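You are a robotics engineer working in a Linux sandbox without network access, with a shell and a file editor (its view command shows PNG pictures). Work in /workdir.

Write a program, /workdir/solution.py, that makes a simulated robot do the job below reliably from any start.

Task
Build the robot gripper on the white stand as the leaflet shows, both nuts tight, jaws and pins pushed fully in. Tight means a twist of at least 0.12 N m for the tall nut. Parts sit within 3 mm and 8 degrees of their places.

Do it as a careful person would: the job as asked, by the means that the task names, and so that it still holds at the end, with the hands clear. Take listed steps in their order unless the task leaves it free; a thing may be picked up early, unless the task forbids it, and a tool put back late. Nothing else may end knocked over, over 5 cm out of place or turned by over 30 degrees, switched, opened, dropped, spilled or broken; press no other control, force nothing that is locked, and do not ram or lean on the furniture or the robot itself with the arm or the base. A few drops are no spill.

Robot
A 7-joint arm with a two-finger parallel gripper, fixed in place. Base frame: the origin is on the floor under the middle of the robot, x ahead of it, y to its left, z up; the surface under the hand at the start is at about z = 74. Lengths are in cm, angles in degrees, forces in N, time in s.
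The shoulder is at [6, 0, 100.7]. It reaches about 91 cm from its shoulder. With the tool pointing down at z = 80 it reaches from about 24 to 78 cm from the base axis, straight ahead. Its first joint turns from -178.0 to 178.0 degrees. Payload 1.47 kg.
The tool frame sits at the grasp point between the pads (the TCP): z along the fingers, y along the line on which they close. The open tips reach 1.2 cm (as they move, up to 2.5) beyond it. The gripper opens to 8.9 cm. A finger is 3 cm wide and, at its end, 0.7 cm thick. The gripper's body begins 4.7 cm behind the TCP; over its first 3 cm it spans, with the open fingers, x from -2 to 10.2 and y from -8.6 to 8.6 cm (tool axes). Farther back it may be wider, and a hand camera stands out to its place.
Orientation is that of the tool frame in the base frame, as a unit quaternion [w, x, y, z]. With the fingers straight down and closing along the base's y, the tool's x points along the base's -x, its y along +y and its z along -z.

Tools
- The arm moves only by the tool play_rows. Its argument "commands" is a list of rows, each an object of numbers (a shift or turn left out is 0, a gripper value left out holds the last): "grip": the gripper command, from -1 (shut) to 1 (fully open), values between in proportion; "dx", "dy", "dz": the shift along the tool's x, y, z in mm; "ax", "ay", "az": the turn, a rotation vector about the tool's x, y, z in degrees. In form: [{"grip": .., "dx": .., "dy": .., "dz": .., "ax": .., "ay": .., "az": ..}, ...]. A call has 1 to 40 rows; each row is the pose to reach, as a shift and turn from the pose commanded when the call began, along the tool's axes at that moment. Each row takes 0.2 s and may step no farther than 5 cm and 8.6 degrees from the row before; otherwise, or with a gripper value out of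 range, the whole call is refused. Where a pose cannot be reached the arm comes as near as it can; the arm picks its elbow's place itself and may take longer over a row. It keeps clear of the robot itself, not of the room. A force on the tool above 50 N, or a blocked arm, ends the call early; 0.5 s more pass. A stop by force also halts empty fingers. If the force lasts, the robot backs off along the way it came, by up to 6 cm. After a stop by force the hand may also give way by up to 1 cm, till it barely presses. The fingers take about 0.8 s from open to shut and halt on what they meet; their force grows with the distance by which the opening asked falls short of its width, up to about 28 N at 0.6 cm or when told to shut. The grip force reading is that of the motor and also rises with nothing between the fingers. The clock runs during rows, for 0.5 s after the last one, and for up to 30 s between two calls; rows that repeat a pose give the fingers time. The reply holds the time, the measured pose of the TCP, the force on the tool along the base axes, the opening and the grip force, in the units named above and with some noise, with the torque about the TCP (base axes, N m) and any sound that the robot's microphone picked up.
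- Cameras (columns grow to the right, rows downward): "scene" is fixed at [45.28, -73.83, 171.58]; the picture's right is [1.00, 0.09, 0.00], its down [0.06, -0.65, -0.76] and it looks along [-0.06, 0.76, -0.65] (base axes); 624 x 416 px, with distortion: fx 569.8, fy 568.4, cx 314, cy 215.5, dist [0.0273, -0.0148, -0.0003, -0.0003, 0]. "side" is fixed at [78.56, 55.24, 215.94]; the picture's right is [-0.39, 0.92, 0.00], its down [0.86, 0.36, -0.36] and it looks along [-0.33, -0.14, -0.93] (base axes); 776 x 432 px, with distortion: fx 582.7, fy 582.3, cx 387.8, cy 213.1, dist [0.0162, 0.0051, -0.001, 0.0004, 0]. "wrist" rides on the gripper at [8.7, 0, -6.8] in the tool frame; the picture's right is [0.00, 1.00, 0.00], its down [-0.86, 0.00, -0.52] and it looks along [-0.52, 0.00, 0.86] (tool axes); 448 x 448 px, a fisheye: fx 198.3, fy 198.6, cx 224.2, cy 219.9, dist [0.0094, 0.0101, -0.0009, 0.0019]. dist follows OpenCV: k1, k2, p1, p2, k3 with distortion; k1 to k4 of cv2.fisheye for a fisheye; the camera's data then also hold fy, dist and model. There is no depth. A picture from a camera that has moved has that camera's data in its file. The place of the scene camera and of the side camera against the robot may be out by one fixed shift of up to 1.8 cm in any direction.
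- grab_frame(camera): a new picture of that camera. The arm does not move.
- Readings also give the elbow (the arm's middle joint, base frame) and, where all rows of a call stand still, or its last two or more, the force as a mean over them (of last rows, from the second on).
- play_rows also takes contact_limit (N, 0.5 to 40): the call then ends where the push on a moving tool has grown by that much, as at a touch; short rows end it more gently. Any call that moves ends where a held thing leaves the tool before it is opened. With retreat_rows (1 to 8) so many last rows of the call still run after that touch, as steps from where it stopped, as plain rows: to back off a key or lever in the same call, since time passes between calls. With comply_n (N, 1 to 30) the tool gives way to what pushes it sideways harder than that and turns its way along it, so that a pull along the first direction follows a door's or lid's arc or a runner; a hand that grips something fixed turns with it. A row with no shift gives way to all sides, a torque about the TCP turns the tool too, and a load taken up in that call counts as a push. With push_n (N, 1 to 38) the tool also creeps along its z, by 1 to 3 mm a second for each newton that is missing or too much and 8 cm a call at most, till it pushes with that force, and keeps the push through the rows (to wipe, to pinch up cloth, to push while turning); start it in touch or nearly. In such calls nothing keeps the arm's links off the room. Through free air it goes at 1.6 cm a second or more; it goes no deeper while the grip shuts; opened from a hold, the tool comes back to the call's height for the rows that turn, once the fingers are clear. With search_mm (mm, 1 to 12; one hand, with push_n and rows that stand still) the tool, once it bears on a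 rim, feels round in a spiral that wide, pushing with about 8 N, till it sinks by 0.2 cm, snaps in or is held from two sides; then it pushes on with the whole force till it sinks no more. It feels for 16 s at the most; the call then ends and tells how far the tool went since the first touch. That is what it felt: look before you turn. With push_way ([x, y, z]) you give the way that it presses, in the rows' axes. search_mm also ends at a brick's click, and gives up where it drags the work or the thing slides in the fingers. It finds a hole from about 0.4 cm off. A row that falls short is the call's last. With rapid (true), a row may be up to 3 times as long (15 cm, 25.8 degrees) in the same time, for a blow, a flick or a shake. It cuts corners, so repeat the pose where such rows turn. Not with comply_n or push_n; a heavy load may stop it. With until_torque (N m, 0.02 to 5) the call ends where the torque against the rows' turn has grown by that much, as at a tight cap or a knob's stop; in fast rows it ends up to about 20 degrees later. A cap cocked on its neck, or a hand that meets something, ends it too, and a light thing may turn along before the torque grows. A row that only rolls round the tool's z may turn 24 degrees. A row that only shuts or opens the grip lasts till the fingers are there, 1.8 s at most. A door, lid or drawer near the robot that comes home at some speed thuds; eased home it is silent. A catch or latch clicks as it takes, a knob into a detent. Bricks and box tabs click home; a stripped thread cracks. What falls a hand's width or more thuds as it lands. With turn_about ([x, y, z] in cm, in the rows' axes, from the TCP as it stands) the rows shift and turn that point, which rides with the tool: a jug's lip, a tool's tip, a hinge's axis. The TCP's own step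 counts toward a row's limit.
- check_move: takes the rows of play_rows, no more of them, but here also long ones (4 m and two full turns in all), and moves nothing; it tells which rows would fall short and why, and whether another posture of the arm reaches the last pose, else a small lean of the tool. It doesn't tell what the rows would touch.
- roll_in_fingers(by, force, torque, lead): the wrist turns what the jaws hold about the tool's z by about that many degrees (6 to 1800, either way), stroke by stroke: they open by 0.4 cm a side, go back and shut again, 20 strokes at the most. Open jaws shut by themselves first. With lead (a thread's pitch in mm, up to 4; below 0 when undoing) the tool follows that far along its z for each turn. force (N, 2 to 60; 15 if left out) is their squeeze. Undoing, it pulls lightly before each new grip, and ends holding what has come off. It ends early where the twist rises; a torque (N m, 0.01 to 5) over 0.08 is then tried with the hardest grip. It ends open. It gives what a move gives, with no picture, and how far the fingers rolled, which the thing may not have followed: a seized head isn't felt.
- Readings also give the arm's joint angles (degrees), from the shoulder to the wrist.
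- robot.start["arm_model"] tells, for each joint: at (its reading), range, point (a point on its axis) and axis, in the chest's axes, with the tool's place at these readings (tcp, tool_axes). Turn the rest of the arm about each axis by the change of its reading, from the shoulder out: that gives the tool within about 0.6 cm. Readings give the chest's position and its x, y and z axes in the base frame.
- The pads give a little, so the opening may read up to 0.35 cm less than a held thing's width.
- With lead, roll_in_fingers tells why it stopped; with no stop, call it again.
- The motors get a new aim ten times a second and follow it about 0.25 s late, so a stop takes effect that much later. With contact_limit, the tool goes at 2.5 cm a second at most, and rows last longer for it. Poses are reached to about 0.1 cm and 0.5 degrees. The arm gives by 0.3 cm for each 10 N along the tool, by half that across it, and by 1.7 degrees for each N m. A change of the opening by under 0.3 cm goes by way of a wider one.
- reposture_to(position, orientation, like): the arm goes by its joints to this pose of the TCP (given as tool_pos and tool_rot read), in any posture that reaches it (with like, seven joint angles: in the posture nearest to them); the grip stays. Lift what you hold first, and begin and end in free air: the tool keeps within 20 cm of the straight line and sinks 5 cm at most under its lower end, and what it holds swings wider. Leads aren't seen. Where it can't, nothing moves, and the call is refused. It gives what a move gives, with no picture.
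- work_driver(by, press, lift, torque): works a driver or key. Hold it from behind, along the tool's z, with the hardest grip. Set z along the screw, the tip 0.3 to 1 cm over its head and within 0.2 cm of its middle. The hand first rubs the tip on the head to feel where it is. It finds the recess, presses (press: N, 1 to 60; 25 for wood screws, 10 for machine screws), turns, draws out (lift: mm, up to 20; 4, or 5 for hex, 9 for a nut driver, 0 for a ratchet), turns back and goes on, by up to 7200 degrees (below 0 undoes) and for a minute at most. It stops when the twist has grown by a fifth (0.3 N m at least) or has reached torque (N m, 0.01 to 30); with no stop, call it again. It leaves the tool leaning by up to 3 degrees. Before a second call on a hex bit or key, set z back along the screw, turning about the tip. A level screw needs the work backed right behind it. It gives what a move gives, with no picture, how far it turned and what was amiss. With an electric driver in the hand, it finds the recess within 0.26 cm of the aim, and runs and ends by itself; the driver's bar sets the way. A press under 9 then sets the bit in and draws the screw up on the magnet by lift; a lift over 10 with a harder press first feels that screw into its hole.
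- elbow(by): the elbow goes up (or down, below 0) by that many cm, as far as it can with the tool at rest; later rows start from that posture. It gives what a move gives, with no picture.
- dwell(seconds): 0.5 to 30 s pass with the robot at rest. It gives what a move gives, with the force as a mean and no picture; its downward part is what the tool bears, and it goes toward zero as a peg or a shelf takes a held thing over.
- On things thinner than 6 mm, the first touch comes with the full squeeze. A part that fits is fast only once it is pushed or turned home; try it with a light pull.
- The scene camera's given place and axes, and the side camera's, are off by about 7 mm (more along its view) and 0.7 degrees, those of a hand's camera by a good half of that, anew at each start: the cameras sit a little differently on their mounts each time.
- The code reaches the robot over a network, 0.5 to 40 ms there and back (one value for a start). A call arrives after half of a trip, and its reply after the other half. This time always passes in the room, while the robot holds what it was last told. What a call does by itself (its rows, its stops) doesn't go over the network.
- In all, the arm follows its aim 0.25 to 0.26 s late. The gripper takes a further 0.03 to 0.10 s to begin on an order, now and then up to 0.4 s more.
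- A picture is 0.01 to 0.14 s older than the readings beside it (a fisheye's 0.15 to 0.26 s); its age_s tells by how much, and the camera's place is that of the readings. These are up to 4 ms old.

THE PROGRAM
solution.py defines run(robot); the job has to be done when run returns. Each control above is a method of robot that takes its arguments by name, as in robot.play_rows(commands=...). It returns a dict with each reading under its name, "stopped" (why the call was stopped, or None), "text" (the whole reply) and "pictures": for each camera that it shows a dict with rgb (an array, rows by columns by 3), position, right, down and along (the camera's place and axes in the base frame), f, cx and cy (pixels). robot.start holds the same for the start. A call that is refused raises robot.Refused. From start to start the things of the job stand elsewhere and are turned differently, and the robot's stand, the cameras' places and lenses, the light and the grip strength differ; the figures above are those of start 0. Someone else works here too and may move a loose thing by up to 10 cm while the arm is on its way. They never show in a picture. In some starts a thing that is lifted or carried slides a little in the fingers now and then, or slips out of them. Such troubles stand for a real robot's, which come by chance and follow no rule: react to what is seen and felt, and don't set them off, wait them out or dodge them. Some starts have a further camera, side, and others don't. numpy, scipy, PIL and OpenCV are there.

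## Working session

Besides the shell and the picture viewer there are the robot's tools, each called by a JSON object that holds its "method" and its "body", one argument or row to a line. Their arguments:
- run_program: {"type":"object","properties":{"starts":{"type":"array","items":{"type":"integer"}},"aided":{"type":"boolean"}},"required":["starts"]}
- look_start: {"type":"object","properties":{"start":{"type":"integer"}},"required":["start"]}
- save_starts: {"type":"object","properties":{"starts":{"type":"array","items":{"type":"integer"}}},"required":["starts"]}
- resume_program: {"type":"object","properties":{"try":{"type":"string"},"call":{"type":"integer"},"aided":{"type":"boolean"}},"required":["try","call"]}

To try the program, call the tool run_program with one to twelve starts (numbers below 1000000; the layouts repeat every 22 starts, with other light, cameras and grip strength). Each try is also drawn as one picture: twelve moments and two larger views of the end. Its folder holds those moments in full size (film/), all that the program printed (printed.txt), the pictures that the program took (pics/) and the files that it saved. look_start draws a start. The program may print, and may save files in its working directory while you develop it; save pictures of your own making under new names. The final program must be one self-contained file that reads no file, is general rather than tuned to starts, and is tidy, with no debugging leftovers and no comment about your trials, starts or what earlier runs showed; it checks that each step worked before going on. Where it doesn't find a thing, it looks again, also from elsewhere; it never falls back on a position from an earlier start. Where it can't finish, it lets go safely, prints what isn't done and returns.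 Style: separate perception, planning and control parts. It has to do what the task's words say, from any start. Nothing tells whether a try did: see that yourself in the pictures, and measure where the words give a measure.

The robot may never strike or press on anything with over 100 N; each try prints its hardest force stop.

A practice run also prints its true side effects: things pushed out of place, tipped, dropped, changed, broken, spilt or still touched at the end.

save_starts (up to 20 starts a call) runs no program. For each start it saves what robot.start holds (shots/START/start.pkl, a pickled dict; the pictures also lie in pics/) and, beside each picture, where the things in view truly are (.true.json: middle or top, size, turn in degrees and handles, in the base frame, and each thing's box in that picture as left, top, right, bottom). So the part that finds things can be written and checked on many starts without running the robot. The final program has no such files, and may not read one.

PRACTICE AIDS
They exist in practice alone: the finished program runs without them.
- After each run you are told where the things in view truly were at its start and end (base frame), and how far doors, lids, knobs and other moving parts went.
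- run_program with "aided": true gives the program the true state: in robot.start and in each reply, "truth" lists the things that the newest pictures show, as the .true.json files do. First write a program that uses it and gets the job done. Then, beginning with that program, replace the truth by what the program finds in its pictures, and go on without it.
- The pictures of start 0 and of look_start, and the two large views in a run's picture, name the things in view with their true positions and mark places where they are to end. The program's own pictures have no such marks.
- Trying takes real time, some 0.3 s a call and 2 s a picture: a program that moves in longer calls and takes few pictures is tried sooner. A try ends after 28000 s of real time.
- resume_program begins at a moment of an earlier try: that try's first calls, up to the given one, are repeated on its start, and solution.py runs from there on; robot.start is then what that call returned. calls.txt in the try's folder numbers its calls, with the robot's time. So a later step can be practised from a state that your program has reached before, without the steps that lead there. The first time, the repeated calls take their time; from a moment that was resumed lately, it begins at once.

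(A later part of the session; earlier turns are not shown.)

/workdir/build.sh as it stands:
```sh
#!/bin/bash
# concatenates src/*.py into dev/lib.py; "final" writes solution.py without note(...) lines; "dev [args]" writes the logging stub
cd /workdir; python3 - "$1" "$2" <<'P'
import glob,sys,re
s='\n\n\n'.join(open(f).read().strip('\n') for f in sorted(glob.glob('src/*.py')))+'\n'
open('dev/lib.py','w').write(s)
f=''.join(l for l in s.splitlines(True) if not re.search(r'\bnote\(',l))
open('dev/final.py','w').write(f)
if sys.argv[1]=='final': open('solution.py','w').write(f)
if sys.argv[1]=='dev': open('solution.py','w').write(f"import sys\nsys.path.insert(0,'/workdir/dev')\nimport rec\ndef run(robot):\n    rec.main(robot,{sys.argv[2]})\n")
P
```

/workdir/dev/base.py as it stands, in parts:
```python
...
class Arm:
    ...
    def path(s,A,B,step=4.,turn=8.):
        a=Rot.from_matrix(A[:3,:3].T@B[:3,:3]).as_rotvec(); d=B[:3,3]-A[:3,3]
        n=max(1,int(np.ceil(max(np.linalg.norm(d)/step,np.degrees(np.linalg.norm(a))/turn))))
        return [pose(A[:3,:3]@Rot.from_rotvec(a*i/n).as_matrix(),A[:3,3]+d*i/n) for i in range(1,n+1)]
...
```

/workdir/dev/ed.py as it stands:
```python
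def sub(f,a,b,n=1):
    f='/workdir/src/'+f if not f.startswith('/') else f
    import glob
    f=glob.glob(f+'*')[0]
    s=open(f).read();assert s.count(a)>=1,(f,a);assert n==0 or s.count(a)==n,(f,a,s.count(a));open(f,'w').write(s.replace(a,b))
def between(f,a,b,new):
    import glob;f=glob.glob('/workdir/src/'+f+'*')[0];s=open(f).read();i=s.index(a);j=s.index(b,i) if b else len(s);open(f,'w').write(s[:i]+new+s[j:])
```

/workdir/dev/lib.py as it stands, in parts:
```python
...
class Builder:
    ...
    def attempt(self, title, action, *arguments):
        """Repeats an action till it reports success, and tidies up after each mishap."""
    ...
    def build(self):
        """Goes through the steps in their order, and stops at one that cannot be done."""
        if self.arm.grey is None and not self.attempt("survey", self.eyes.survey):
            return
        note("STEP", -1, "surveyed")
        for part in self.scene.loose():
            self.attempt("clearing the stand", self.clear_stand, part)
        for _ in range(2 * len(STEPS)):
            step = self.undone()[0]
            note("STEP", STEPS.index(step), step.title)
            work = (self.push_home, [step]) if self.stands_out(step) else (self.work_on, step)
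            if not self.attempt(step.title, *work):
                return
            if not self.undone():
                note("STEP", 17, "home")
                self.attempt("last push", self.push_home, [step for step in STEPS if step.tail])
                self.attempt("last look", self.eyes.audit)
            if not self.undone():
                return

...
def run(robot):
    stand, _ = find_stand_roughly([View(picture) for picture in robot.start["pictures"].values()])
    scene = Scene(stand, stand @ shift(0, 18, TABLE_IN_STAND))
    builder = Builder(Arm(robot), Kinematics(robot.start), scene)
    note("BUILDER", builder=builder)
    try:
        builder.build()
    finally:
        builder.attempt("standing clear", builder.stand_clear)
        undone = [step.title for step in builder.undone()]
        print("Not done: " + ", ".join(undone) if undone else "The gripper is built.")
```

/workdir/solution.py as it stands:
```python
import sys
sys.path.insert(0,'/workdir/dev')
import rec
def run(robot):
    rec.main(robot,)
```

```bash
cd /workdir/dev; cat > e3.py <<'E'
from ed import *
sub('43_','''        if self.arm.grey is None and not self.attempt("survey", self.eyes.survey):
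            return
''','')
sub('43_','''        builder.build()
''','''        if builder.attempt("survey", builder.eyes.survey):
            builder.build()
''')
E
PYTHONPATH=. python3 e3.py; cd ..; ./build.sh dev ""
```

```text
(no output)
```

{"method": "run_program", "body": {
  "starts": [3,4,5],
  "aided": true
}}

```text
start 3: the program ran to its end; ended at 4921 s after 2443 calls; force stops 0; side effects: none; picture: runs/012_start3/film.png
truly, at the start (base frame, cm): adapter plate middle [50.9, 38.7, 74.5], turned 144.0 degrees; flat gasket middle [29.6, 51.1, 75.6], turned -45.0 degrees; gripper housing middle [11.1, 48.3, 76.6], turned 105.0 degrees; return spring middle [47.2, 27.6, 75.5], turned -75.0 degrees; gripper piston middle [30.2, 74.9, 75.7], turned 69.0 degrees; piston sensor middle [30.2, 61.1, 76.2], turned 5.0 degrees; jaw guide middle [32.4, 24.3, 75.0], turned -16.0 degrees; base jaw middle [24.0, 44.2, 76.8], turned 85.0 degrees; gripper finger middle [63.0, -11.5, 77.1], turned 53.0 degrees; locking pin middle [73.8, 3.5, 74.7], turned -86.0 degrees; finger pad middle [52.8, 8.3, 75.8], turned 166.0 degrees; base jaw middle [69.4, 24.7, 76.0], turned -157.0 degrees; gripper finger middle [39.6, 17.2, 77.1], turned 35.0 degrees; locking pin middle [63.7, 17.5, 75.5], turned -43.0 degrees; finger pad middle [49.1, 2.8, 75.5], turned 84.0 degrees; tall nut middle [53.0, 22.8, 76.1], turned -131.0 degrees
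truly, at the end (base frame, cm): adapter plate middle [41.8, 31.8, 77.5], turned 135.0 degrees; flat gasket middle [41.7, 31.8, 78.2], turned 135.0 degrees; gripper housing middle [42.5, 31.0, 80.1], turned -45.0 degrees; return spring middle [41.7, 31.7, 79.7], turned -3.0 degrees; gripper piston middle [41.7, 31.8, 82.2], turned -35.0 degrees; piston sensor middle [42.4, 27.3, 80.9], turned -105.0 degrees; jaw guide middle [41.7, 31.8, 82.9], turned -45.0 degrees; base jaw middle [24.0, 44.2, 76.8], turned 85.0 degrees; gripper finger middle [63.0, -11.5, 77.1], turned 53.0 degrees; locking pin middle [73.8, 3.5, 74.7], turned -86.0 degrees; finger pad middle [52.8, 8.3, 75.8], turned 166.0 degrees; base jaw middle [69.4, 24.7, 76.0], turned -157.0 degrees; gripper finger middle [39.6, 17.2, 77.1], turned 35.0 degrees; locking pin middle [63.7, 17.5, 75.5], turned -43.0 degrees; finger pad middle [49.1, 2.8, 75.5], turned 84.0 degrees; tall nut middle [39.6, 29.7, 83.9], turned -161.0 degrees

start 4: the program ran to its end; ended at 5824 s after 2461 calls; force stops 0; side effects: none; picture: runs/012_start4/film.png
truly, at the start (base frame, cm): adapter plate middle [29.0, 36.9, 75.0], turned 47.0 degrees; flat gasket middle [26.3, 58.3, 75.8], turned -39.0 degrees; gripper housing middle [18.0, 63.1, 76.6], turned 138.0 degrees; return spring middle [33.4, 68.0, 74.8], turned -53.0 degrees; gripper piston middle [26.8, 48.1, 76.5], turned 29.0 degrees; piston sensor middle [47.3, 50.9, 76.2], turned -4.0 degrees; jaw guide middle [77.9, 27.9, 75.0], turned 54.0 degrees; base jaw middle [32.3, 29.9, 76.0], turned -122.0 degrees; gripper finger middle [46.0, 11.1, 77.1], turned 172.0 degrees; locking pin middle [34.8, 43.7, 74.7], turned -68.0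 degrees; finger pad middle [59.6, 1.5, 75.8], turned 51.0 degrees; base jaw middle [45.1, 26.5, 76.8], turned 156.0 degrees; gripper finger middle [51.8, 4.3, 77.1], turned 105.0 degrees; locking pin middle [56.6, 22.7, 75.5], turned -85.0 degrees; finger pad middle [73.4, 13.0, 75.4], turned 78.0 degrees; tall nut middle [62.6, 12.6, 76.1], turned 159.0 degrees
truly, at the end (base frame, cm): adapter plate middle [41.8, 38.9, 77.5], turned 135.0 degrees; flat gasket middle [41.8, 38.9, 78.2], turned -45.0 degrees; gripper housing middle [42.5, 38.1, 80.1], turned -45.0 degrees; return spring middle [41.6, 39.0, 79.7], turned -83.0 degrees; gripper piston middle [41.7, 38.8, 82.2], turned 9.0 degrees; piston sensor middle [42.4, 34.5, 80.9], turned 83.0 degrees; jaw guide middle [41.7, 38.8, 82.9], turned -45.0 degrees; base jaw middle [32.3, 29.9, 76.0], turned -122.0 degrees; gripper finger middle [46.0, 11.1, 77.1], turned 172.0 degrees; locking pin middle [55.3, 11.1, 75.5], turned 136.0 degrees; finger pad middle [59.6, 1.5, 75.8], turned 51.0 degrees; base jaw middle [45.1, 26.5, 76.8], turned 156.0 degrees; gripper finger middle [51.8, 4.3, 77.1], turned 105.0 degrees; locking pin middle [56.6, 22.7, 75.5], turned -85.0 degrees; finger pad middle [73.4, 13.0, 75.4], turned 78.0 degrees; tall nut middle [39.6, 36.8, 83.9], turned 142.0 degrees

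start 5: the program ran to its end; ended at 7437 s after 2128 calls; force stops 0; side effects: none; picture: runs/012_start5/film.png
truly, at the start (base frame, cm): adapter plate middle [37.3, 16.5, 74.5], turned 29.0 degrees; flat gasket middle [30.7, 48.4, 75.8], turned -45.0 degrees; gripper housing middle [16.9, 50.3, 76.6], turned -7.0 degrees; return spring middle [50.3, 19.5, 75.4], turned -44.0 degrees; gripper piston middle [35.8, 44.0, 76.5], turned 163.0 degrees; piston sensor middle [58.1, 36.0, 76.2], turned -44.0 degrees; jaw guide middle [66.0, 22.2, 75.7], turned 157.0 degrees; base jaw middle [32.8, 28.2, 76.4], turned -45.0 degrees; gripper finger middle [52.5, 38.9, 77.1], turned 154.0 degrees; locking pin middle [70.4, -1.5, 75.5], turned -21.0 degrees; finger pad middle [58.7, 31.1, 75.0], turned 10.0 degrees; base jaw middle [59.9, 13.8, 76.8], turned -173.0 degrees; gripper finger middle [84.3, 4.3, 75.0], turned 69.0 degrees; locking pin middle [66.6, -12.5, 74.7], turned -129.0 degrees; finger pad middle [83.0, -2.4, 75.0], turned 100.0 degrees; tall nut middle [58.9, -10.6, 75.3], turned 163.0 degrees
truly, at the end (base frame, cm): adapter plate middle [45.3, 28.3, 77.5], turned 135.0 degrees; flat gasket middle [45.3, 28.3, 78.2], turned -45.0 degrees; gripper housing middle [46.0, 27.5, 80.1], turned -45.0 degrees; return spring middle [45.1, 28.1, 79.7], turned 61.0 degrees; gripper piston middle [45.3, 28.2, 82.2], turned 132.0 degrees; piston sensor middle [45.9, 23.8, 80.9], turned -76.0 degrees; jaw guide middle [45.3, 28.3, 82.9], turned 135.0 degrees; base jaw middle [32.8, 28.2, 76.4], turned -45.0 degrees; gripper finger middle [52.5, 38.9, 77.1], turned 154.0 degrees; locking pin middle [70.4, -1.5, 75.5], turned -21.0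 degrees; finger pad middle [58.7, 31.1, 75.0], turned 10.0 degrees; base jaw middle [59.9, 13.8, 76.8], turned -173.0 degrees; gripper finger middle [84.3, 4.3, 75.0], turned 69.0 degrees; locking pin middle [66.6, -12.5, 74.7], turned -129.0 degrees; finger pad middle [83.0, -2.4, 75.0], turned 100.0 degrees; tall nut middle [58.9, -10.6, 75.3], turned 163.0 degrees
```

```bash
cd /workdir; for s in 3 4 5; do echo == $s; grep -E "MISHAP|END|CRASH|Error|File|stand |nocarry|straight|slid |twist|stroke|roll " runs/012_start$s/log.txt | sed 's/ cpu[0-9]*//; s/  */ /g' | cut -c1-140; done
```

```text
== 3
#0 c54 t66 stand 0.73 -0.36 0.97
#50 c187 t282 MISHAP the part has slipped out of the fingers
#97 c392 t616 roll 1050.00 None [ 0.04 0.04 -0.01]
#98 c394 t676 roll 910.00 None [-0.02 0.02 -0.27]
#100 c405 t692 stroke -0.02 [0.9, 2.1, 0.2] 27.70 1.65
#102 c413 t700 twist 0.01 -0.00
#103 c416 t749 roll 234.00 the twist at the wrist rose to the torque asked for [0.04 0.02 0.05]
#105 c426 t762 stroke -0.11 [-0.5, 1.3, 0.0] 27.50 1.64
#107 c434 t770 twist 0.05 0.01
#108 c437 t784 roll 22.00 the twist at the wrist rose to the torque asked for [-0.01 0.05 0.01]
#110 c447 t797 stroke -0.11 [-0.4, -0.6, -1.2] 27.80 1.65
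#112 c455 t805 twist 0.03 -0.00
#113 c458 t821 roll 31.00 the twist at the wrist rose to the torque asked for [0.09 0.01 0.05]
#115 c469 t836 stroke -0.12 [-0.9, -0.7, -0.3] 27.40 1.65
#117 c477 t844 twist 0.02 0.00
#118 c480 t857 roll 1.00 the twist at the wrist rose to the torque asked for [0.17 0.01 0.02]
#120 c491 t873 stroke -0.07 [-0.1, 0.8, -0.2] 27.40 1.64
#122 c499 t881 twist 0.04 -0.01
#123 c502 t884 MISHAP the nut does not come tight
#131 c522 t921 roll 2.00 the twist at the wrist rose to the torque asked for [ 0.1 0.11 -0.31]
#133 c533 t936 stroke -0.13 [0.4, 3.3, -0.5] 27.70 1.66
#135 c541 t944 twist 0.04 -0.01
#136 c544 t972 roll 154.00 the twist at the wrist rose to the torque asked for [0.07 0.11 0.03]
#138 c555 t987 stroke -0.07 [-0.6, -0.3, 0.1] 28.30 1.64
#140 c563 t995 twist 0.05 -0.00
#141 c566 t1009 roll 2.00 the twist at the wrist rose to the torque asked for [0.14 0.1 0.03]
#143 c577 t1024 stroke -0.12 [-0.9, 0.8, 0.7] 27.80 1.63
#145 c585 t1032 twist 0.05 0.01
#146 c588 t1045 roll 2.00 the twist at the wrist rose to the torque asked for [ 0.19 0.14 -0.02]
#148 c599 t1060 stroke -0.12 [0.3, 0.8, -0.5] 28.30 1.63
#150 c607 t1068 twist 0.05 -0.01
#151 c610 t1081 roll 2.00 the twist at the wrist rose to the torque asked for [ 0.24 0.12 -0. ]
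#153 c621 t1098 stroke 0.04 [-2.0, -0.1, -1.4] 27.40 1.65
#155 c629 t1106 twist 0.01 -0.01
#156 c632 t1170 roll 850.00 None [ 0. 0.04 -0.12]
#158 c643 t1185 stroke -0.12 [0.6, 1.4, 0.6] 27.90 1.64
#160 c651 t1194 twist 0.05 0.00
#161 c654 t1196 MISHAP the nut does not come tight
#169 c674 t1233 roll 2.00 the twist at the wrist rose to the torque asked for [ 0. 0.04 -0.34]
#171 c685 t1248 stroke -0.13 [0.3, -0.1, -0.3] 28.00 1.64
#173 c693 t1257 twist 0.03 -0.00
#174 c696 t1270 roll 2.00 the twist at the wrist rose to the torque asked for [0.02 0.05 0.02]
#176 c707 t1285 stroke -0.13 [-0.2, -0.2, 0.5] 28.40 1.66
#178 c715 t1293 twist 0.06 0.00
#179 c718 t1306 roll 2.00 the twist at the wrist rose to the torque asked for [0.01 0.05 0.02]
#181 c729 t1321 stroke -0.13 [0.2, 0.7, 0.7] 27.80 1.64
#183 c737 t1329 twist 0.06 0.00
#184 c740 t1357 roll 144.00 the twist at the wrist rose to the torque asked for [ 0.02 0.05 -0.01]
#186 c751 t1372 stroke -0.14 [0.7, -0.3, 0.4] 28.00 1.64
#188 c759 t1380 twist 0.03 -0.00
#189 c762 t1396 roll 37.00 the twist at the wrist rose to the torque asked for [0.08 0.01 0.09]
#191 c773 t1412 stroke -0.15 [-0.8, -0.5, 0.9] 28.40 1.65
#193 c781 t1420 twist 0.03 -0.00
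#194 c784 t1433 roll 1.00 the twist at the wrist rose to the torque asked for [ 0.13 -0.01 0.09]
#196 c795 t1449 stroke -0.12 [0.1, 1.0, -1.2] 28.00 1.65
#198 c803 t1457 twist 0.07 0.00
#199 c806 t1460 MISHAP the nut does not come tight
#207 c826 t1524 roll 344.00 the twist at the wrist rose to the torque asked for [ 0.03 0.03 -0.36]
#209 c837 t1539 stroke -0.09 [-0.3, -2.9, 0.1] 27.60 1.67
#211 c845 t1547 twist 0.04 -0.00
#212 c848 t1563 roll 31.00 the twist at the wrist rose to the torque asked for [ 0.03 0.04 -0.04]
#214 c859 t1579 stroke -0.12 [0.4, -0.2, 0.5] 27.50 1.67
#216 c867 t1587 twist 0.01 -0.01
#217 c870 t1600 roll 2.00 the twist at the wrist rose to the torque asked for [0.03 0.04 0.04]
#219 c881 t1616 stroke -0.18 [-0.4, -0.2, -0.3] 27.70 1.65
#221 c889 t1624 twist 0.02 -0.01
#222 c892 t1637 roll 2.00 the twist at the wrist rose to the torque asked for [ 0.04 0.04 -0. ]
#224 c903 t1652 stroke -0.12 [-0.6, -0.4, 0.3] 27.70 1.61
#226 c911 t1660 twist 0.08 -0.00
#227 c914 t1696 roll 156.00 the twist at the wrist rose to the torque asked for [ 0. 0.02 -0.01]
#229 c924 t1709 stroke -0.04 [-2.4, -0.5, -0.4] 27.90 1.63
#231 c932 t1718 twist 0.03 0.01
#232 c935 t1731 roll 2.00 the twist at the wrist rose to the torque asked for [0.07 0.01 0.01]
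#234 c946 t1746 stroke -0.14 [-1.2, -0.1, 0.2] 27.80 1.63
#236 c954 t1754 twist 0.06 0.00
#237 c957 t1757 MISHAP the nut does not come tight
#245 c977 t1833 roll 552.00 the twist at the wrist rose to the torque asked for [ 0.02 0.04 -0.32]
#247 c988 t1848 stroke -0.16 [1.2, -0.9, 0.2] 27.80 1.62
#249 c996 t1856 twist 0.07 0.00
#250 c999 t1884 roll 133.00 the twist at the wrist rose to the torque asked for [ 0.01 0.02 -0.08]
#252 c1009 t1897 stroke -0.09 [0.7, -0.2, -0.8] 27.30 1.63
#254 c1017 t1905 twist 0.01 -0.00
#255 c1020 t1919 roll 2.00 the twist at the wrist rose to the torque asked for [0.04 0.01 0.06]
#257 c1031 t1934 stroke -0.14 [0.1, -0.1, 0.7] 27.70 1.64
#259 c1039 t1943 twist 0.07 -0.01
#260 c1042 t1956 roll 2.00 the twist at the wrist rose to the torque asked for [ 0.07 -0.02 0.05]
#262 c1053 t1971 stroke -0.18 [-0.4, -0.1, 0.1] 28.40 1.66
#264 c1061 t1980 twist 0.04 -0.00
#265 c1064 t1996 roll 36.00 the twist at the wrist rose to the torque asked for [-0.02 0.07 0.03]
#267 c1075 t2011 stroke -0.18 [0.5, -0.5, -0.3] 28.10 1.64
#269 c1083 t2019 twist 0.09 -0.00
#270 c1086 t2032 roll 2.00 the twist at the wrist rose to the torque asked for [-0.02 0.07 0.01]
#272 c1097 t2047 stroke -0.11 [0.1, 0.3, 0.4] 27.90 1.65
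#274 c1105 t2056 twist 0.06 0.00
#275 c1108 t2058 MISHAP the nut does not come tight
#283 c1128 t2093 roll 17.00 the twist at the wrist rose to the torque asked for [-0.05 0.02 -0.31]
#285 c1139 t2109 stroke -0.11 [-0.3, 0.3, 0.4] 27.90 1.65
#287 c1147 t2117 twist 0.05 0.00
#288 c1150 t2130 roll 1.00 the twist at the wrist rose to the torque asked for [-0.01 0.01 0.06]
#290 c1161 t2145 stroke -0.13 [-0.9, 0.0, 0.0] 28.00 1.65
#292 c1169 t2153 twist 0.06 0.01
#293 c1172 t2183 roll 170.00 the twist at the wrist rose to the torque asked for [0.02 0.03 0.03]
#295 c1183 t2198 stroke -0.13 [-0.4, 0.0, -0.4] 27.50 1.62
#297 c1191 t2207 twist 0.08 -0.00
#298 c1194 t2222 roll 48.00 the twist at the wrist rose to the torque asked for [0.03 0.03 0.02]
#300 c1205 t2238 stroke -0.04 [-1.8, -2.8, -0.8] 27.40 1.65
#302 c1213 t2246 twist 0.02 0.01
#303 c1216 t2261 roll 2.00 the twist at the wrist rose to the torque asked for [0.06 0.03 0.14]
#305 c1227 t2276 stroke -0.14 [0.4, 0.7, 1.1] 27.80 1.64
#307 c1235 t2284 twist 0.05 0.01
#308 c1238 t2298 roll 2.00 the twist at the wrist rose to the torque asked for [0.04 0.01 0.12]
#310 c1249 t2313 stroke -0.14 [0.4, 0.1, -0.5] 28.50 1.65
#312 c1257 t2321 twist 0.07 -0.00
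#313 c1260 t2324 MISHAP the nut does not come tight
#321 c1280 t2388 roll 341.00 the twist at the wrist rose to the torque asked for [ 0.05 0.14 -0.28]
#323 c1290 t2401 stroke -0.07 [3.5, -2.1, -0.3] 28.10 1.65
#325 c1298 t2409 twist 0.03 0.01
#326 c1301 t2443 roll 115.00 the twist at the wrist rose to the torque asked for [-0.02 0.01 -0.01]
#328 c1311 t2456 stroke -0.08 [-0.9, 0.1, 1.2] 27.80 1.62
#330 c1319 t2464 twist -0.00 -0.00
#331 c1322 t2478 roll 17.00 the twist at the wrist rose to the torque asked for [-0.08 0.06 -0.01]
#333 c1333 t2493 stroke -0.14 [-0.3, -1.8, 0.5] 27.70 1.63
#335 c1341 t2502 twist 0.07 -0.01
#336 c1344 t2514 roll 2.00 the twist at the wrist rose to the torque asked for [-0.12 0.08 -0.01]
#338 c1355 t2529 stroke -0.16 [0.1, -0.5, -0.3] 27.80 1.60
#340 c1363 t2538 twist 0.08 0.01
#341 c1366 t2551 roll 2.00 the twist at the wrist rose to the torque asked for [-0.15 0.09 -0.01]
#343 c1377 t2566 stroke -0.12 [0.1, 0.0, 0.0] 27.80 1.63
#345 c1385 t2574 twist 0.04 -0.01
#346 c1388 t2649 roll 625.00 the twist at the wrist rose to the torque asked for [ 0.01 0.02 -0.02]
#348 c1398 t2662 stroke -0.08 [0.1, 0.3, 0.0] 27.90 1.65
#350 c1406 t2670 twist 0.01 -0.00
#351 c1409 t2673 MISHAP the nut does not come tight
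#359 c1429 t2764 roll 881.00 None [-0.02 -0.01 -0.35]
#361 c1440 t2779 stroke -0.13 [0.4, -0.4, 0.0] 27.80 1.66
#363 c1448 t2787 twist -0.01 -0.00
#364 c1451 t2808 roll 2.00 the twist at the wrist rose to the torque asked for [-0.07 -0.06 -0.08]
#366 c1461 t2821 stroke -0.11 [0.6, 3.0, 0.3] 27.90 1.63
#368 c1469 t2830 twist 0.03 0.01
#369 c1472 t2843 roll 17.00 the twist at the wrist rose to the torque asked for [0. 0.02 0.04]
#371 c1483 t2858 stroke -0.14 [0.9, 0.0, 0.2] 27.90 1.63
#373 c1491 t2867 twist 0.03 -0.00
#374 c1494 t2893 roll 85.00 the twist at the wrist rose to the torque asked for [0.04 0.1 0.01]
#376 c1504 t2906 stroke -0.13 [0.7, -2.8, 0.7] 27.70 1.61
#378 c1512 t2914 twist 0.08 0.00
#379 c1515 t2927 roll 2.00 the twist at the wrist rose to the torque asked for [ 0.03 0.04 -0.01]
#381 c1526 t2942 stroke -0.16 [1.2, 2.9, 0.1] 27.80 1.64
#383 c1534 t2950 twist 0.05 -0.00
#384 c1537 t2965 roll 22.00 the twist at the wrist rose to the torque asked for [-0.06 0.07 -0. ]
#386 c1548 t2980 stroke -0.13 [0.0, 0.1, 0.2] 27.80 1.64
#388 c1556 t2988 twist 0.03 -0.00
#389 c1559 t2991 MISHAP the nut does not come tight
#397 c1579 t3048 roll 161.00 the twist at the wrist rose to the torque asked for [-0.01 0.05 -0.37]
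#399 c1589 t3061 stroke -0.03 [0.3, 0.4, -0.5] 27.90 1.65
#401 c1597 t3069 twist -0.01 0.00
#402 c1600 t3083 roll 17.00 the twist at the wrist rose to the torque asked for [-0.05 0.05 -0. ]
#404 c1611 t3098 stroke -0.15 [-0.9, -0.3, 0.6] 28.20 1.63
#406 c1619 t3106 twist 0.06 -0.01
#407 c1622 t3155 roll 265.00 the twist at the wrist rose to the torque asked for [-0.01 0.02 -0.04]
#409 c1633 t3170 stroke -0.20 [0.2, -0.6, 0.4] 28.00 1.63
#411 c1641 t3179 twist 0.05 -0.01
#412 c1644 t3195 roll 48.00 the twist at the wrist rose to the torque asked for [0. 0.04 0.06]
#414 c1655 t3210 stroke -0.13 [-0.2, -0.5, 0.8] 27.30 1.62
#416 c1663 t3218 twist 0.06 -0.01
#417 c1666 t3232 roll 2.00 the twist at the wrist rose to the torque asked for [0.06 0.06 0.05]
#419 c1677 t3247 stroke -0.12 [1.7, -0.2, 0.9] 27.90 1.62
#421 c1685 t3255 twist 0.06 -0.00
#422 c1688 t3268 roll 1.00 the twist at the wrist rose to the torque asked for [0.05 0.05 0.05]
#424 c1699 t3284 stroke -0.15 [0.2, -1.2, 0.6] 27.90 1.64
#426 c1707 t3292 twist 0.05 0.00
#427 c1710 t3295 MISHAP the nut does not come tight
#435 c1730 t3344 roll 164.00 the twist at the wrist rose to the torque asked for [-0.03 -0.03 -0.46]
#437 c1740 t3357 stroke -0.11 [-1.4, 3.1, 0.5] 28.10 1.63
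#439 c1748 t3365 twist 0.00 0.00
#440 c1751 t3380 roll 17.00 the twist at the wrist rose to the torque asked for [-0.01 0.02 -0.05]
#442 c1762 t3395 stroke -0.15 [2.9, -1.2, 0.3] 27.60 1.65
#444 c1770 t3404 twist 0.07 -0.00
#445 c1773 t3417 roll 2.00 the twist at the wrist rose to the torque asked for [ 0.05 -0.03 -0.07]
#447 c1784 t3432 stroke -0.17 [-1.0, -2.6, 0.4] 28.20 1.67
#449 c1792 t3440 twist 0.05 -0.00
#450 c1795 t3505 roll 438.00 None [ 0.01 -0. -0.14]
#452 c1806 t3520 stroke -0.10 [-2.2, 2.3, -0.2] 28.30 1.67
#454 c1814 t3528 twist 0.01 0.01
#455 c1817 t3541 roll 2.00 the twist at the wrist rose to the torque asked for [0.05 0.04 0.07]
#457 c1828 t3557 stroke -0.17 [0.0, 0.1, -0.6] 28.30 1.66
#459 c1836 t3565 twist 0.07 0.00
#460 c1839 t3603 roll 303.00 the twist at the wrist rose to the torque asked for [-0.04 -0. -0.02]
#462 c1849 t3616 stroke -0.09 [-2.9, -0.7, 0.8] 28.10 1.64
#464 c1857 t3624 twist 0.03 -0.00
#465 c1860 t3627 MISHAP the nut does not come tight
#473 c1880 t3663 roll 17.00 the twist at the wrist rose to the torque asked for [-0.04 0.02 -0.38]
#475 c1891 t3678 stroke -0.03 [-0.4, -0.9, 0.1] 27.60 1.63
#477 c1899 t3687 twist 0.06 0.00
#478 c1902 t3700 roll 1.00 the twist at the wrist rose to the torque asked for [-0.01 0.01 -0.02]
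#480 c1913 t3715 stroke -0.17 [-0.6, -0.6, 0.2] 28.40 1.63
#482 c1921 t3723 twist 0.06 0.00
#483 c1924 t3736 roll 2.00 the twist at the wrist rose to the torque asked for [ 0.03 0.01 -0. ]
#485 c1935 t3751 stroke -0.12 [-0.2, 0.7, -0.3] 27.80 1.63
#487 c1943 t3759 twist 0.06 -0.01
#488 c1946 t3772 roll 2.00 the twist at the wrist rose to the torque asked for [ 0.06 0.02 -0.03]
#490 c1957 t3787 stroke -0.08 [-0.6, -0.9, 0.5] 27.70 1.60
#492 c1965 t3796 twist 0.03 -0.01
#493 c1968 t3822 roll 124.00 the twist at the wrist rose to the torque asked for [ 0.02 0.01 -0.06]
#495 c1978 t3835 stroke -0.14 [0.0, -0.2, 0.9] 27.90 1.61
#497 c1986 t3843 twist 0.04 0.00
#498 c1989 t3858 roll 21.00 the twist at the wrist rose to the torque asked for [-0.06 0.06 0.02]
#500 c2000 t3873 stroke -0.15 [0.0, 0.6, -0.5] 27.40 1.65
#502 c2008 t3882 twist 0.07 0.00
#503 c2011 t3884 MISHAP the nut does not come tight
#511 c2031 t3921 roll 13.00 the twist at the wrist rose to the torque asked for [ 0.05 0.05 -0.26]
#513 c2042 t3936 stroke -0.11 [-2.6, 1.0, -0.5] 28.40 1.65
#515 c2050 t3944 twist 0.03 0.00
#516 c2053 t3971 roll 144.00 the twist at the wrist rose to the torque asked for [0. 0.01 0.04]
#518 c2063 t3984 stroke -0.16 [0.2, -0.1, -0.1] 28.20 1.62
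#520 c2071 t3992 twist 0.02 0.00
#521 c2074 t4052 roll 331.00 the twist at the wrist rose to the torque asked for [ 0.02 -0. -0.07]
#523 c2085 t4068 stroke -0.08 [-0.9, -0.1, 0.5] 28.30 1.67
#525 c2093 t4076 twist 0.07 -0.01
#526 c2096 t4093 roll 40.00 the twist at the wrist rose to the torque asked for [ 0.02 -0.03 0.03]
#528 c2107 t4108 stroke -0.13 [-1.0, -0.6, -0.1] 28.00 1.64
#530 c2115 t4116 twist 0.06 -0.01
#531 c2118 t4130 roll 1.00 the twist at the wrist rose to the torque asked for [ 0.05 -0. 0.01]
#533 c2129 t4145 stroke -0.13 [0.7, -0.7, -0.1] 28.30 1.64
#535 c2137 t4153 twist 0.07 0.01
#536 c2140 t4178 roll 63.00 the twist at the wrist rose to the torque asked for [-0.03 0.01 -0.08]
#538 c2150 t4191 stroke -0.11 [0.4, 0.5, 0.2] 28.30 1.65
#540 c2158 t4199 twist 0.00 -0.00
#541 c2161 t4202 MISHAP the nut does not come tight
#549 c2181 t4239 roll 17.00 the twist at the wrist rose to the torque asked for [-0.04 -0.01 -0.24]
#551 c2192 t4254 stroke -0.11 [-0.1, -0.1, 0.2] 27.30 1.66
#553 c2200 t4262 twist 0.00 0.01
#554 c2203 t4302 roll 324.00 the twist at the wrist rose to the torque asked for [ 0.02 0.03 -0.15]
#556 c2213 t4315 stroke -0.15 [-0.4, 0.6, -0.1] 27.70 1.64
#558 c2221 t4323 twist 0.01 -0.00
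#559 c2224 t4337 roll 22.00 the twist at the wrist rose to the torque asked for [ 0.02 0.02 -0. ]
#561 c2235 t4352 stroke -0.14 [-0.4, 1.2, 0.4] 27.30 1.67
#563 c2243 t4360 twist 0.07 0.00
#564 c2246 t4385 roll 63.00 the twist at the wrist rose to the torque asked for [ 0.02 0.04 -0.01]
#566 c2256 t4398 stroke -0.16 [0.2, -0.8, -0.2] 28.00 1.61
#568 c2264 t4407 twist 0.04 0.00
#569 c2267 t4421 roll 17.00 the twist at the wrist rose to the torque asked for [-0.08 0.06 -0.05]
#571 c2278 t4436 stroke -0.07 [-0.2, 0.2, -0.4] 27.70 1.64
#573 c2286 t4444 twist 0.00 0.01
#574 c2289 t4472 roll 140.00 the twist at the wrist rose to the torque asked for [0. 0.02 0.05]
< truncated lines 247-502 >
...st 0.04 0.01
#558 c2245 t5242 roll 335.00 the twist at the wrist rose to the torque asked for [-0.07 0.03 -0.03]
#560 c2255 t5254 stroke -0.07 [0.3, -0.5, -0.5] 28.20 1.63
#562 c2263 t5263 twist 0.04 -0.01
#563 c2266 t5324 roll 526.00 the twist at the wrist rose to the torque asked for [-0.04 0.09 -0.06]
#565 c2277 t5339 stroke -0.15 [2.3, -0.6, 0.0] 27.80 1.65
#567 c2285 t5347 twist 0.04 0.00
#568 c2288 t5360 roll 2.00 the twist at the wrist rose to the torque asked for [-0. 0.14 0.01]
#570 c2299 t5375 stroke -0.15 [-1.1, 0.8, 0.2] 27.90 1.68
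#572 c2307 t5383 twist 0.05 0.00
#573 c2310 t5386 MISHAP the nut does not come tight
#581 c2330 t5444 roll 176.00 the twist at the wrist rose to the torque asked for [-0.04 0.01 -0.3 ]
#583 c2340 t5457 stroke -0.15 [-0.7, 3.1, -0.2] 27.40 1.64
#585 c2348 t5465 twist 0.06 -0.00
#586 c2351 t5532 roll 343.00 the twist at the wrist rose to the torque asked for [-0.03 0.08 -0.07]
#588 c2361 t5545 stroke -0.02 [0.4, -1.3, -0.3] 27.80 1.64
#590 c2369 t5553 twist -0.00 0.01
#591 c2372 t5624 roll 658.00 None [-0. 0.1 -0.12]
#593 c2382 t5637 stroke -0.11 [-0.5, 0.4, -0.1] 27.80 1.63
#595 c2390 t5645 twist 0.03 0.01
#596 c2393 t5660 roll 29.00 the twist at the wrist rose to the torque asked for [ 0.04 0.05 -0.06]
#598 c2404 t5675 stroke -0.15 [0.4, -1.4, 1.1] 28.00 1.67
#600 c2412 t5684 twist 0.05 0.00
#601 c2415 t5759 roll 315.00 the twist at the wrist rose to the torque asked for [ 0.01 0.06 -0.07]
#603 c2425 t5772 stroke -0.13 [-1.2, -0.1, 2.4] 28.10 1.61
#605 c2433 t5780 twist 0.02 -0.01
#606 c2436 t5797 roll 42.00 the twist at the wrist rose to the torque asked for [ 0.02 0.04 -0.11]
#608 c2446 t5809 stroke -0.15 [0.6, -0.2, -0.7] 27.70 1.61
#610 c2454 t5817 twist 0.03 -0.01
#611 c2457 t5820 MISHAP the nut does not come tight
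#612 c2461 t5824 END ['front nut', 'back nut']
== 5
#0 c54 t65 stand 0.70 -0.36 0.96
#91 c362 t567 roll 1050.00 None [ 0.02 -0.02 0.07]
#92 c364 t626 roll 900.00 None [ 0.01 -0.01 -0.19]
#94 c375 t642 stroke 0.05 [0.3, -0.2, -0.5] 24.40 1.63
#96 c383 t650 twist 0.02 0.01
#97 c386 t729 roll 733.00 None [-0.01 0.07 -0.16]
#99 c396 t742 stroke -0.04 [-1.8, -1.1, 0.0] 24.10 1.66
#101 c404 t750 twist 0.01 0.00
#102 c407 t818 roll 759.00 None [-0.01 0.01 -0.13]
#104 c418 t833 stroke -0.07 [-0.8, 0.3, 0.5] 24.20 1.62
#106 c426 t842 twist 0.01 0.01
#107 c429 t905 roll 840.00 None [-0.03 -0.02 -0.18]
#109 c440 t920 stroke -0.06 [0.3, -0.3, 0.4] 24.00 1.62
#111 c448 t928 twist 0.03 -0.00
#112 c451 t996 roll 900.00 None [ 0.02 0.07 -0.15]
#114 c462 t1011 stroke -0.04 [-0.7, -0.2, 0.3] 23.80 1.66
#116 c470 t1020 twist -0.01 -0.00
#117 c473 t1022 MISHAP the nut does not come tight
#125 c493 t1105 roll 870.00 None [ 0.02 0. -0.4 ]
#127 c504 t1120 stroke -0.09 [0.1, -0.5, -0.6] 24.40 1.66
#129 c512 t1128 twist 0.01 -0.00
#130 c515 t1207 roll 830.00 None [-0. -0.01 -0.24]
#132 c526 t1222 stroke -0.13 [-1.5, -0.6, 0.4] 23.60 1.65
#134 c534 t1230 twist 0.02 -0.01
#135 c537 t1258 roll 185.00 the twist at the wrist rose to the torque asked for [ 0.04 0.03 -0.02]
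#137 c547 t1271 stroke -0.05 [0.4, -2.7, -0.5] 23.30 1.63
#139 c555 t1280 twist 0.02 -0.00
#140 c558 t1355 roll 1010.00 None [ 0.03 0.02 -0.15]
#142 c569 t1370 stroke -0.06 [-2.6, -0.2, 0.6] 24.40 1.65
#144 c577 t1378 twist -0.01 -0.00
#145 c580 t1456 roll 882.00 None [-0.04 0.05 -0.18]
#147 c591 t1471 stroke -0.12 [-3.0, -0.7, 2.0] 23.90 1.64
#149 c599 t1479 twist 0.05 -0.00
#150 c602 t1558 roll 723.00 the twist at the wrist rose to the torque asked for [-0.1 0.03 -0.16]
#152 c612 t1570 stroke -0.01 [0.0, 0.3, 0.9] 23.70 1.64
#154 c620 t1578 twist -0.01 0.00
#155 c623 t1581 MISHAP the nut does not come tight
#163 c643 t1666 roll 870.00 None [-0. 0.02 -0.45]
#165 c654 t1682 stroke -0.01 [-1.6, -2.3, -0.6] 23.70 1.61
#167 c662 t1690 twist -0.01 0.00
#168 c665 t1758 roll 519.00 None [ 0.03 -0.04 -0.11]
#170 c675 t1770 stroke -0.05 [-0.1, -0.1, -0.6] 23.30 1.65
#172 c683 t1779 twist -0.01 0.00
#173 c686 t1840 roll 910.00 None [-0.03 0.01 -0.11]
#175 c697 t1856 stroke 0.01 [0.2, 1.1, -3.4] 23.40 1.63
#177 c705 t1864 twist -0.01 -0.01
#178 c708 t1934 roll 900.00 None [-0.02 -0.03 -0.13]
#180 c719 t1949 stroke -0.05 [1.4, -2.4, 0.0] 24.30 1.66
#182 c727 t1957 twist -0.00 -0.00
#183 c730 t1993 roll 220.00 the twist at the wrist rose to the torque asked for [ 0.02 0.02 -0.04]
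#185 c740 t2006 stroke -0.06 [0.1, 0.7, 0.9] 24.10 1.64
#187 c748 t2014 twist -0.02 -0.01
#188 c751 t2083 roll 749.00 the twist at the wrist rose to the torque asked for [-0. -0.02 -0.21]
#190 c761 t2095 stroke -0.07 [-0.2, 1.1, -0.6] 23.70 1.66
#192 c769 t2104 twist -0.01 -0.00
#193 c772 t2106 MISHAP the nut does not come tight
#201 c792 t2159 roll 267.00 the twist at the wrist rose to the torque asked for [ 0.02 -0.01 -0.44]
#203 c803 t2174 stroke -0.11 [1.1, 0.5, 1.1] 24.00 1.63
#205 c811 t2182 twist 0.05 0.00
#206 c814 t2250 roll 760.00 None [-0. 0. -0.]
#207 c816 t2313 roll 559.00 None [-0.06 -0.02 -0.09]
#208 c818 t2353 roll 370.00 the twist at the wrist rose to the torque asked for [ 0.08 0.06 -0.05]
#210 c828 t2366 stroke -0.09 [-0.2, 0.1, 0.2] 23.80 1.64
#212 c836 t2374 twist 0.01 -0.01
#213 c839 t2426 roll 551.00 the twist at the wrist rose to the torque asked for [ 0.04 -0.01 -0.08]
#215 c849 t2439 stroke -0.05 [-1.0, 0.7, 0.1] 23.80 1.64
#217 c857 t2447 twist 0.00 0.01
#218 c860 t2509 roll 820.00 None [0.13 0.1 0.05]
#219 c863 t2512 MISHAP the nut does not come tight
#227 c883 t2606 roll 871.00 None [ 0.03 0.02 -0.54]
#229 c894 t2621 stroke -0.06 [3.2, 0.4, -0.5] 24.20 1.65
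#231 c902 t2630 twist -0.02 0.00
#232 c905 t2668 roll 209.00 the twist at the wrist rose to the torque asked for [-0.1 0. -0.1]
#234 c916 t2683 stroke -0.10 [0.3, -1.0, -0.2] 24.00 1.64
#236 c924 t2692 twist -0.01 -0.01
#237 c927 t2756 roll 830.00 None [-0.01 -0.03 -0.08]
#238 c929 t2823 roll 721.00 None [-0.03 -0.03 -0.02]
#239 c931 t2880 roll 375.00 the twist at the wrist rose to the torque asked for [-0.04 -0.03 -0.1 ]
#241 c941 t2892 stroke -0.09 [-0.2, -0.1, 0.0] 24.10 1.64
#243 c949 t2900 twist 0.03 0.02
#244 c952 t2975 roll 1010.00 None [ 0.01 0.03 -0.06]
#245 c955 t2977 MISHAP the nut does not come tight
#253 c975 t3070 roll 760.00 the twist at the wrist rose to the torque asked for [ 0.04 0.06 -0.57]
#255 c985 t3083 stroke -0.10 [1.8, -1.9, -0.5] 23.60 1.64
#257 c993 t3091 twist 0.02 0.00
#258 c996 t3161 roll 775.00 None [ 0.01 0.01 -0.17]
#260 c1007 t3176 stroke -0.06 [-0.3, -0.1, -1.2] 24.10 1.64
#262 c1015 t3184 twist 0.03 0.00
#263 c1018 t3240 roll 403.00 the twist at the wrist rose to the torque asked for [ 0.02 0.01 -0.13]
#265 c1028 t3253 stroke -0.04 [-0.3, 0.4, -0.4] 24.10 1.63
#267 c1036 t3261 twist -0.01 -0.01
#268 c1039 t3330 roll 941.00 None [ 0.01 -0.02 -0.01]
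#269 c1041 t3400 roll 900.00 None [ 0.03 -0.02 -0.15]
#271 c1052 t3415 stroke -0.08 [-1.0, -1.1, 0.3] 24.20 1.62
#273 c1060 t3423 twist -0.00 -0.00
#274 c1063 t3473 roll 451.00 the twist at the wrist rose to the torque asked for [ 0.02 0.01 -0.03]
#276 c1074 t3488 stroke -0.04 [1.9, -0.2, -0.7] 23.40 1.62
#278 c1082 t3496 twist 0.01 -0.00
#279 c1085 t3499 MISHAP the nut does not come tight
#287 c1105 t3553 roll 267.00 the twist at the wrist rose to the torque asked for [-0.06 0. -0.38]
#289 c1116 t3568 stroke -0.05 [-1.5, -0.3, 0.2] 24.30 1.65
#291 c1124 t3577 twist 0.03 0.01
#292 c1127 t3645 roll 719.00 None [-0.03 -0.02 -0.11]
#294 c1138 t3661 stroke 0.03 [0.9, 1.0, -3.6] 23.70 1.62
#296 c1146 t3669 twist 0.02 0.01
#297 c1149 t3739 roll 841.00 None [ 0.06 -0.11 -0.14]
#299 c1160 t3754 stroke -0.07 [-3.1, 0.5, 1.6] 24.10 1.65
#301 c1168 t3762 twist -0.03 -0.00
#302 c1171 t3823 roll 555.00 the twist at the wrist rose to the torque asked for [ 0.01 -0.02 -0.16]
#304 c1181 t3835 stroke -0.08 [0.6, -0.6, 0.0] 23.30 1.63
#306 c1189 t3844 twist 0.03 -0.01
#307 c1192 t3883 roll 301.00 the twist at the wrist rose to the torque asked for [ 0.01 -0.01 0.03]
#309 c1202 t3896 stroke -0.11 [-0.1, 0.2, 0.1] 23.90 1.64
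#311 c1210 t3904 twist 0.04 -0.00
#312 c1213 t3981 roll 732.00 it turns too hard, or the strokes slip, at about 0.14 N m [ 0.05 -0.01 -0.17]
#314 c1224 t3996 stroke -0.01 [-0.6, 0.4, -0.2] 24.10 1.67
#316 c1232 t4005 twist -0.02 -0.00
#317 c1235 t4008 MISHAP the nut does not come tight
#325 c1255 t4090 roll 870.00 None [-0.01 -0.03 -0.48]
#327 c1266 t4105 stroke -0.08 [-0.6, 0.3, 0.2] 23.80 1.65
#329 c1274 t4113 twist -0.03 -0.01
#330 c1277 t4170 roll 430.00 the twist at the wrist rose to the torque asked for [-0.02 0. -0.1 ]
#332 c1287 t4183 stroke -0.04 [-0.2, 0.7, 0.1] 24.30 1.68
#334 c1295 t4191 twist -0.01 0.00
#335 c1298 t4265 roll 1000.00 None [-0.04 -0.01 -0.16]
#337 c1309 t4280 stroke -0.09 [0.0, 0.9, -0.1] 24.20 1.65
#339 c1317 t4288 twist -0.03 -0.01
#340 c1320 t4357 roll 711.00 None [-0.01 0.04 0.03]
#341 c1322 t4427 roll 900.00 None [-0.03 -0.01 -0. ]
#342 c1324 t4478 roll 491.00 the twist at the wrist rose to the torque asked for [-0.08 0. -0.02]
#344 c1335 t4494 stroke -0.10 [-0.7, 0.6, -0.1] 24.10 1.65
#346 c1343 t4502 twist 0.01 -0.00
#347 c1346 t4506 MISHAP the nut does not come tight
#355 c1366 t4585 roll 591.00 the twist at the wrist rose to the torque asked for [-0.03 -0.05 -0.53]
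#357 c1376 t4598 stroke -0.05 [-0.5, 0.1, -0.5] 23.90 1.64
#359 c1384 t4606 twist 0.01 0.00
#360 c1387 t4655 roll 295.00 the twist at the wrist rose to the torque asked for [ 0.03 0.01 -0.01]
#362 c1397 t4668 stroke -0.06 [0.0, -1.3, 0.6] 24.20 1.65
#364 c1405 t4676 twist 0.02 0.00
#365 c1408 t4727 roll 529.00 the twist at the wrist rose to the torque asked for [-0. 0. -0.13]
#367 c1418 t4740 stroke -0.08 [-0.4, -2.7, 0.8] 24.00 1.65
#369 c1426 t4748 twist 0.04 -0.00
#370 c1429 t4804 roll 541.00 the twist at the wrist rose to the torque asked for [ 0.02 0.03 -0.11]
#372 c1439 t4817 stroke -0.12 [1.9, 0.5, -0.1] 23.70 1.63
#374 c1447 t4825 twist -0.00 -0.00
#375 c1450 t4887 roll 820.00 None [ 0.01 0.09 -0.11]
#377 c1461 t4902 stroke -0.09 [3.0, 0.9, 0.2] 23.50 1.68
#379 c1469 t4910 twist 0.00 0.00
#380 c1472 t4981 roll 676.00 None [ 0.03 0.03 -0.09]
#381 c1475 t4984 MISHAP the nut does not come tight
#389 c1495 t5060 roll 525.00 the twist at the wrist rose to the torque asked for [ 0.03 0.01 -0.45]
#391 c1505 t5073 stroke -0.12 [-0.1, -2.5, -0.1] 23.90 1.64
#393 c1513 t5081 twist 0.04 0.00
#394 c1516 t5145 roll 596.00 None [ 0.01 0.01 -0.14]
#396 c1527 t5160 stroke -0.04 [-1.4, 1.1, 0.0] 23.60 1.65
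#398 c1535 t5168 twist 0.01 -0.01
#399 c1538 t5231 roll 830.00 None [-0.01 0.03 -0.06]
#400 c1540 t5300 roll 600.00 None [ 0.05 0.03 -0.19]
#402 c1551 t5315 stroke -0.15 [0.0, -1.1, 0.8] 23.70 1.65
#404 c1559 t5323 twist 0.01 -0.01
#405 c1562 t5391 roll 719.00 None [-0. 0.01 -0.23]
#407 c1573 t5406 stroke -0.05 [1.2, -2.2, 1.2] 24.00 1.64
#409 c1581 t5414 twist 0.01 -0.00
#410 c1584 t5477 roll 543.00 None [ 0.05 -0.02 -0.07]
#411 c1587 t5480 MISHAP the nut does not come tight
#419 c1607 t5566 roll 870.00 None [ 0.01 0.03 -0.47]
#421 c1618 t5581 stroke 0.02 [-2.8, -0.4, 1.8] 23.90 1.63
#423 c1626 t5589 twist 0.02 0.01
#424 c1629 t5658 roll 543.00 the twist at the wrist rose to the torque asked for [-0. -0.01 -0.1 ]
#426 c1639 t5671 stroke -0.12 [-0.3, -2.3, 0.8] 23.80 1.65
#428 c1647 t5679 twist 0.06 0.01
#429 c1650 t5753 roll 824.00 the twist at the wrist rose to the torque asked for [-0.01 -0.02 -0.05]
#431 c1660 t5766 stroke -0.12 [-0.8, 0.1, -0.1] 24.40 1.64
#433 c1668 t5774 twist 0.05 0.02
#434 c1671 t5815 roll 233.00 the twist at the wrist rose to the torque asked for [ 0.04 -0.03 -0. ]
#436 c1681 t5828 stroke -0.04 [-0.1, 0.6, 0.0] 23.50 1.60
#438 c1689 t5836 twist -0.01 0.00
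#439 c1692 t5899 roll 950.00 None [-0.03 -0.05 -0.14]
#441 c1703 t5914 stroke -0.10 [1.1, -0.6, 1.3] 23.30 1.65
#443 c1711 t5923 twist 0.01 0.00
#444 c1714 t5990 roll 900.00 None [-0.01 -0.03 -0.04]
#445 c1717 t5993 MISHAP the nut does not come tight
#453 c1737 t6079 roll 870.00 None [ 0.03 0.05 -0.36]
#455 c1748 t6094 stroke 0.04 [-1.7, -0.8, 0.4] 23.70 1.64
#457 c1756 t6102 twist 0.01 -0.00
#458 c1759 t6145 roll 196.00 the twist at the wrist rose to the torque asked for [-0.01 -0.04 -0.01]
#460 c1769 t6158 stroke -0.11 [0.1, 4.2, 0.7] 23.70 1.63
#462 c1777 t6166 twist 0.03 -0.00
#463 c1780 t6235 roll 629.00 None [-0.04 0.06 -0.09]
#464 c1782 t6314 roll 1095.00 None [ 0.03 0. -0.12]
#466 c1793 t6329 stroke -0.08 [-2.0, -0.1, 0.2] 24.60 1.64
#468 c1801 t6337 twist 0.02 -0.00
#469 c1804 t6365 roll 125.00 the twist at the wrist rose to the torque asked for [ 0.03 0. -0.04]
#471 c1814 t6378 stroke -0.01 [0.9, -0.1, 0.7] 24.10 1.64
#473 c1822 t6386 twist -0.01 -0.01
#474 c1825 t6454 roll 563.00 the twist at the wrist rose to the torque asked for [-0.01 0.02 -0.12]
#476 c1835 t6466 stroke -0.06 [3.0, 1.7, 0.8] 24.00 1.63
#478 c1843 t6475 twist 0.01 0.00
#479 c1846 t6477 MISHAP the nut does not come tight
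#487 c1866 t6563 roll 870.00 None [-0. -0.05 -0.4 ]
#489 c1877 t6578 stroke -0.03 [0.5, -0.4, -0.2] 23.80 1.62
#491 c1885 t6587 twist 0.04 0.00
#492 c1888 t6633 roll 250.00 the twist at the wrist rose to the torque asked for [ 0.01 -0.01 0.06]
#494 c1898 t6647 stroke -0.05 [0.2, -1.0, 0.3] 24.00 1.62
#496 c1906 t6655 twist -0.02 0.00
#497 c1909 t6717 roll 820.00 None [ 0.02 0.01 -0.06]
#498 c1911 t6790 roll 666.00 None [ 0.02 -0.01 -0.23]
#500 c1922 t6805 stroke -0.10 [0.4, 0.3, 0.6] 23.50 1.64
#502 c1930 t6813 twist 0.03 0.01
#503 c1933 t6841 roll 132.00 the twist at the wrist rose to the torque asked for [0.03 0.03 0.02]
#505 c1943 t6854 stroke -0.07 [0.5, -0.7, 0.0] 24.40 1.62
#507 c1951 t6862 twist 0.02 0.01
#508 c1954 t6934 roll 1000.00 None [-0.04 -0.03 -0.13]
#510 c1965 t6949 stroke -0.04 [-2.8, -0.4, 3.1] 23.80 1.64
#512 c1973 t6957 twist -0.00 -0.00
#513 c1976 t6960 MISHAP the nut does not come tight
#521 c1996 t7061 roll 772.00 the twist at the wrist rose to the torque asked for [ 0.06 0.08 -0.59]
#523 c2006 t7074 stroke -0.04 [-0.7, -3.2, -1.0] 23.80 1.66
#525 c2014 t7082 twist 0.03 -0.01
#526 c2017 t7150 roll 709.00 the twist at the wrist rose to the torque asked for [-0.01 0. -0.1 ]
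#528 c2027 t7163 stroke -0.08 [0.0, -0.9, -0.1] 23.80 1.67
#530 c2035 t7171 twist -0.01 0.00
#531 c2038 t7187 roll 34.00 the twist at the wrist rose to the torque asked for [0.03 0.01 0.01]
#533 c2049 t7202 stroke -0.07 [0.0, 0.1, 0.4] 24.00 1.65
#535 c2057 t7210 twist 0.03 0.01
#536 c2060 t7237 roll 197.00 the twist at the wrist rose to the torque asked for [-0. -0.03 -0.05]
#538 c2070 t7250 stroke -0.05 [0.1, 0.5, 0.6] 24.40 1.62
#540 c2078 t7258 twist 0.02 0.00
#541 c2081 t7313 roll 382.00 the twist at the wrist rose to the torque asked for [-0.02 0. 0.02]
#543 c2091 t7326 stroke -0.09 [1.4, 1.4, 0.1] 23.70 1.65
#545 c2099 t7334 twist -0.01 -0.01
#546 c2102 t7407 roll 829.00 None [ 0.03 0.02 -0.18]
#548 c2113 t7422 stroke -0.07 [-0.1, -0.3, 1.6] 24.20 1.64
#550 c2121 t7430 twist 0.02 0.01
#551 c2124 t7433 MISHAP the nut does not come tight
#552 c2128 t7437 END ['front nut', 'back nut']
```

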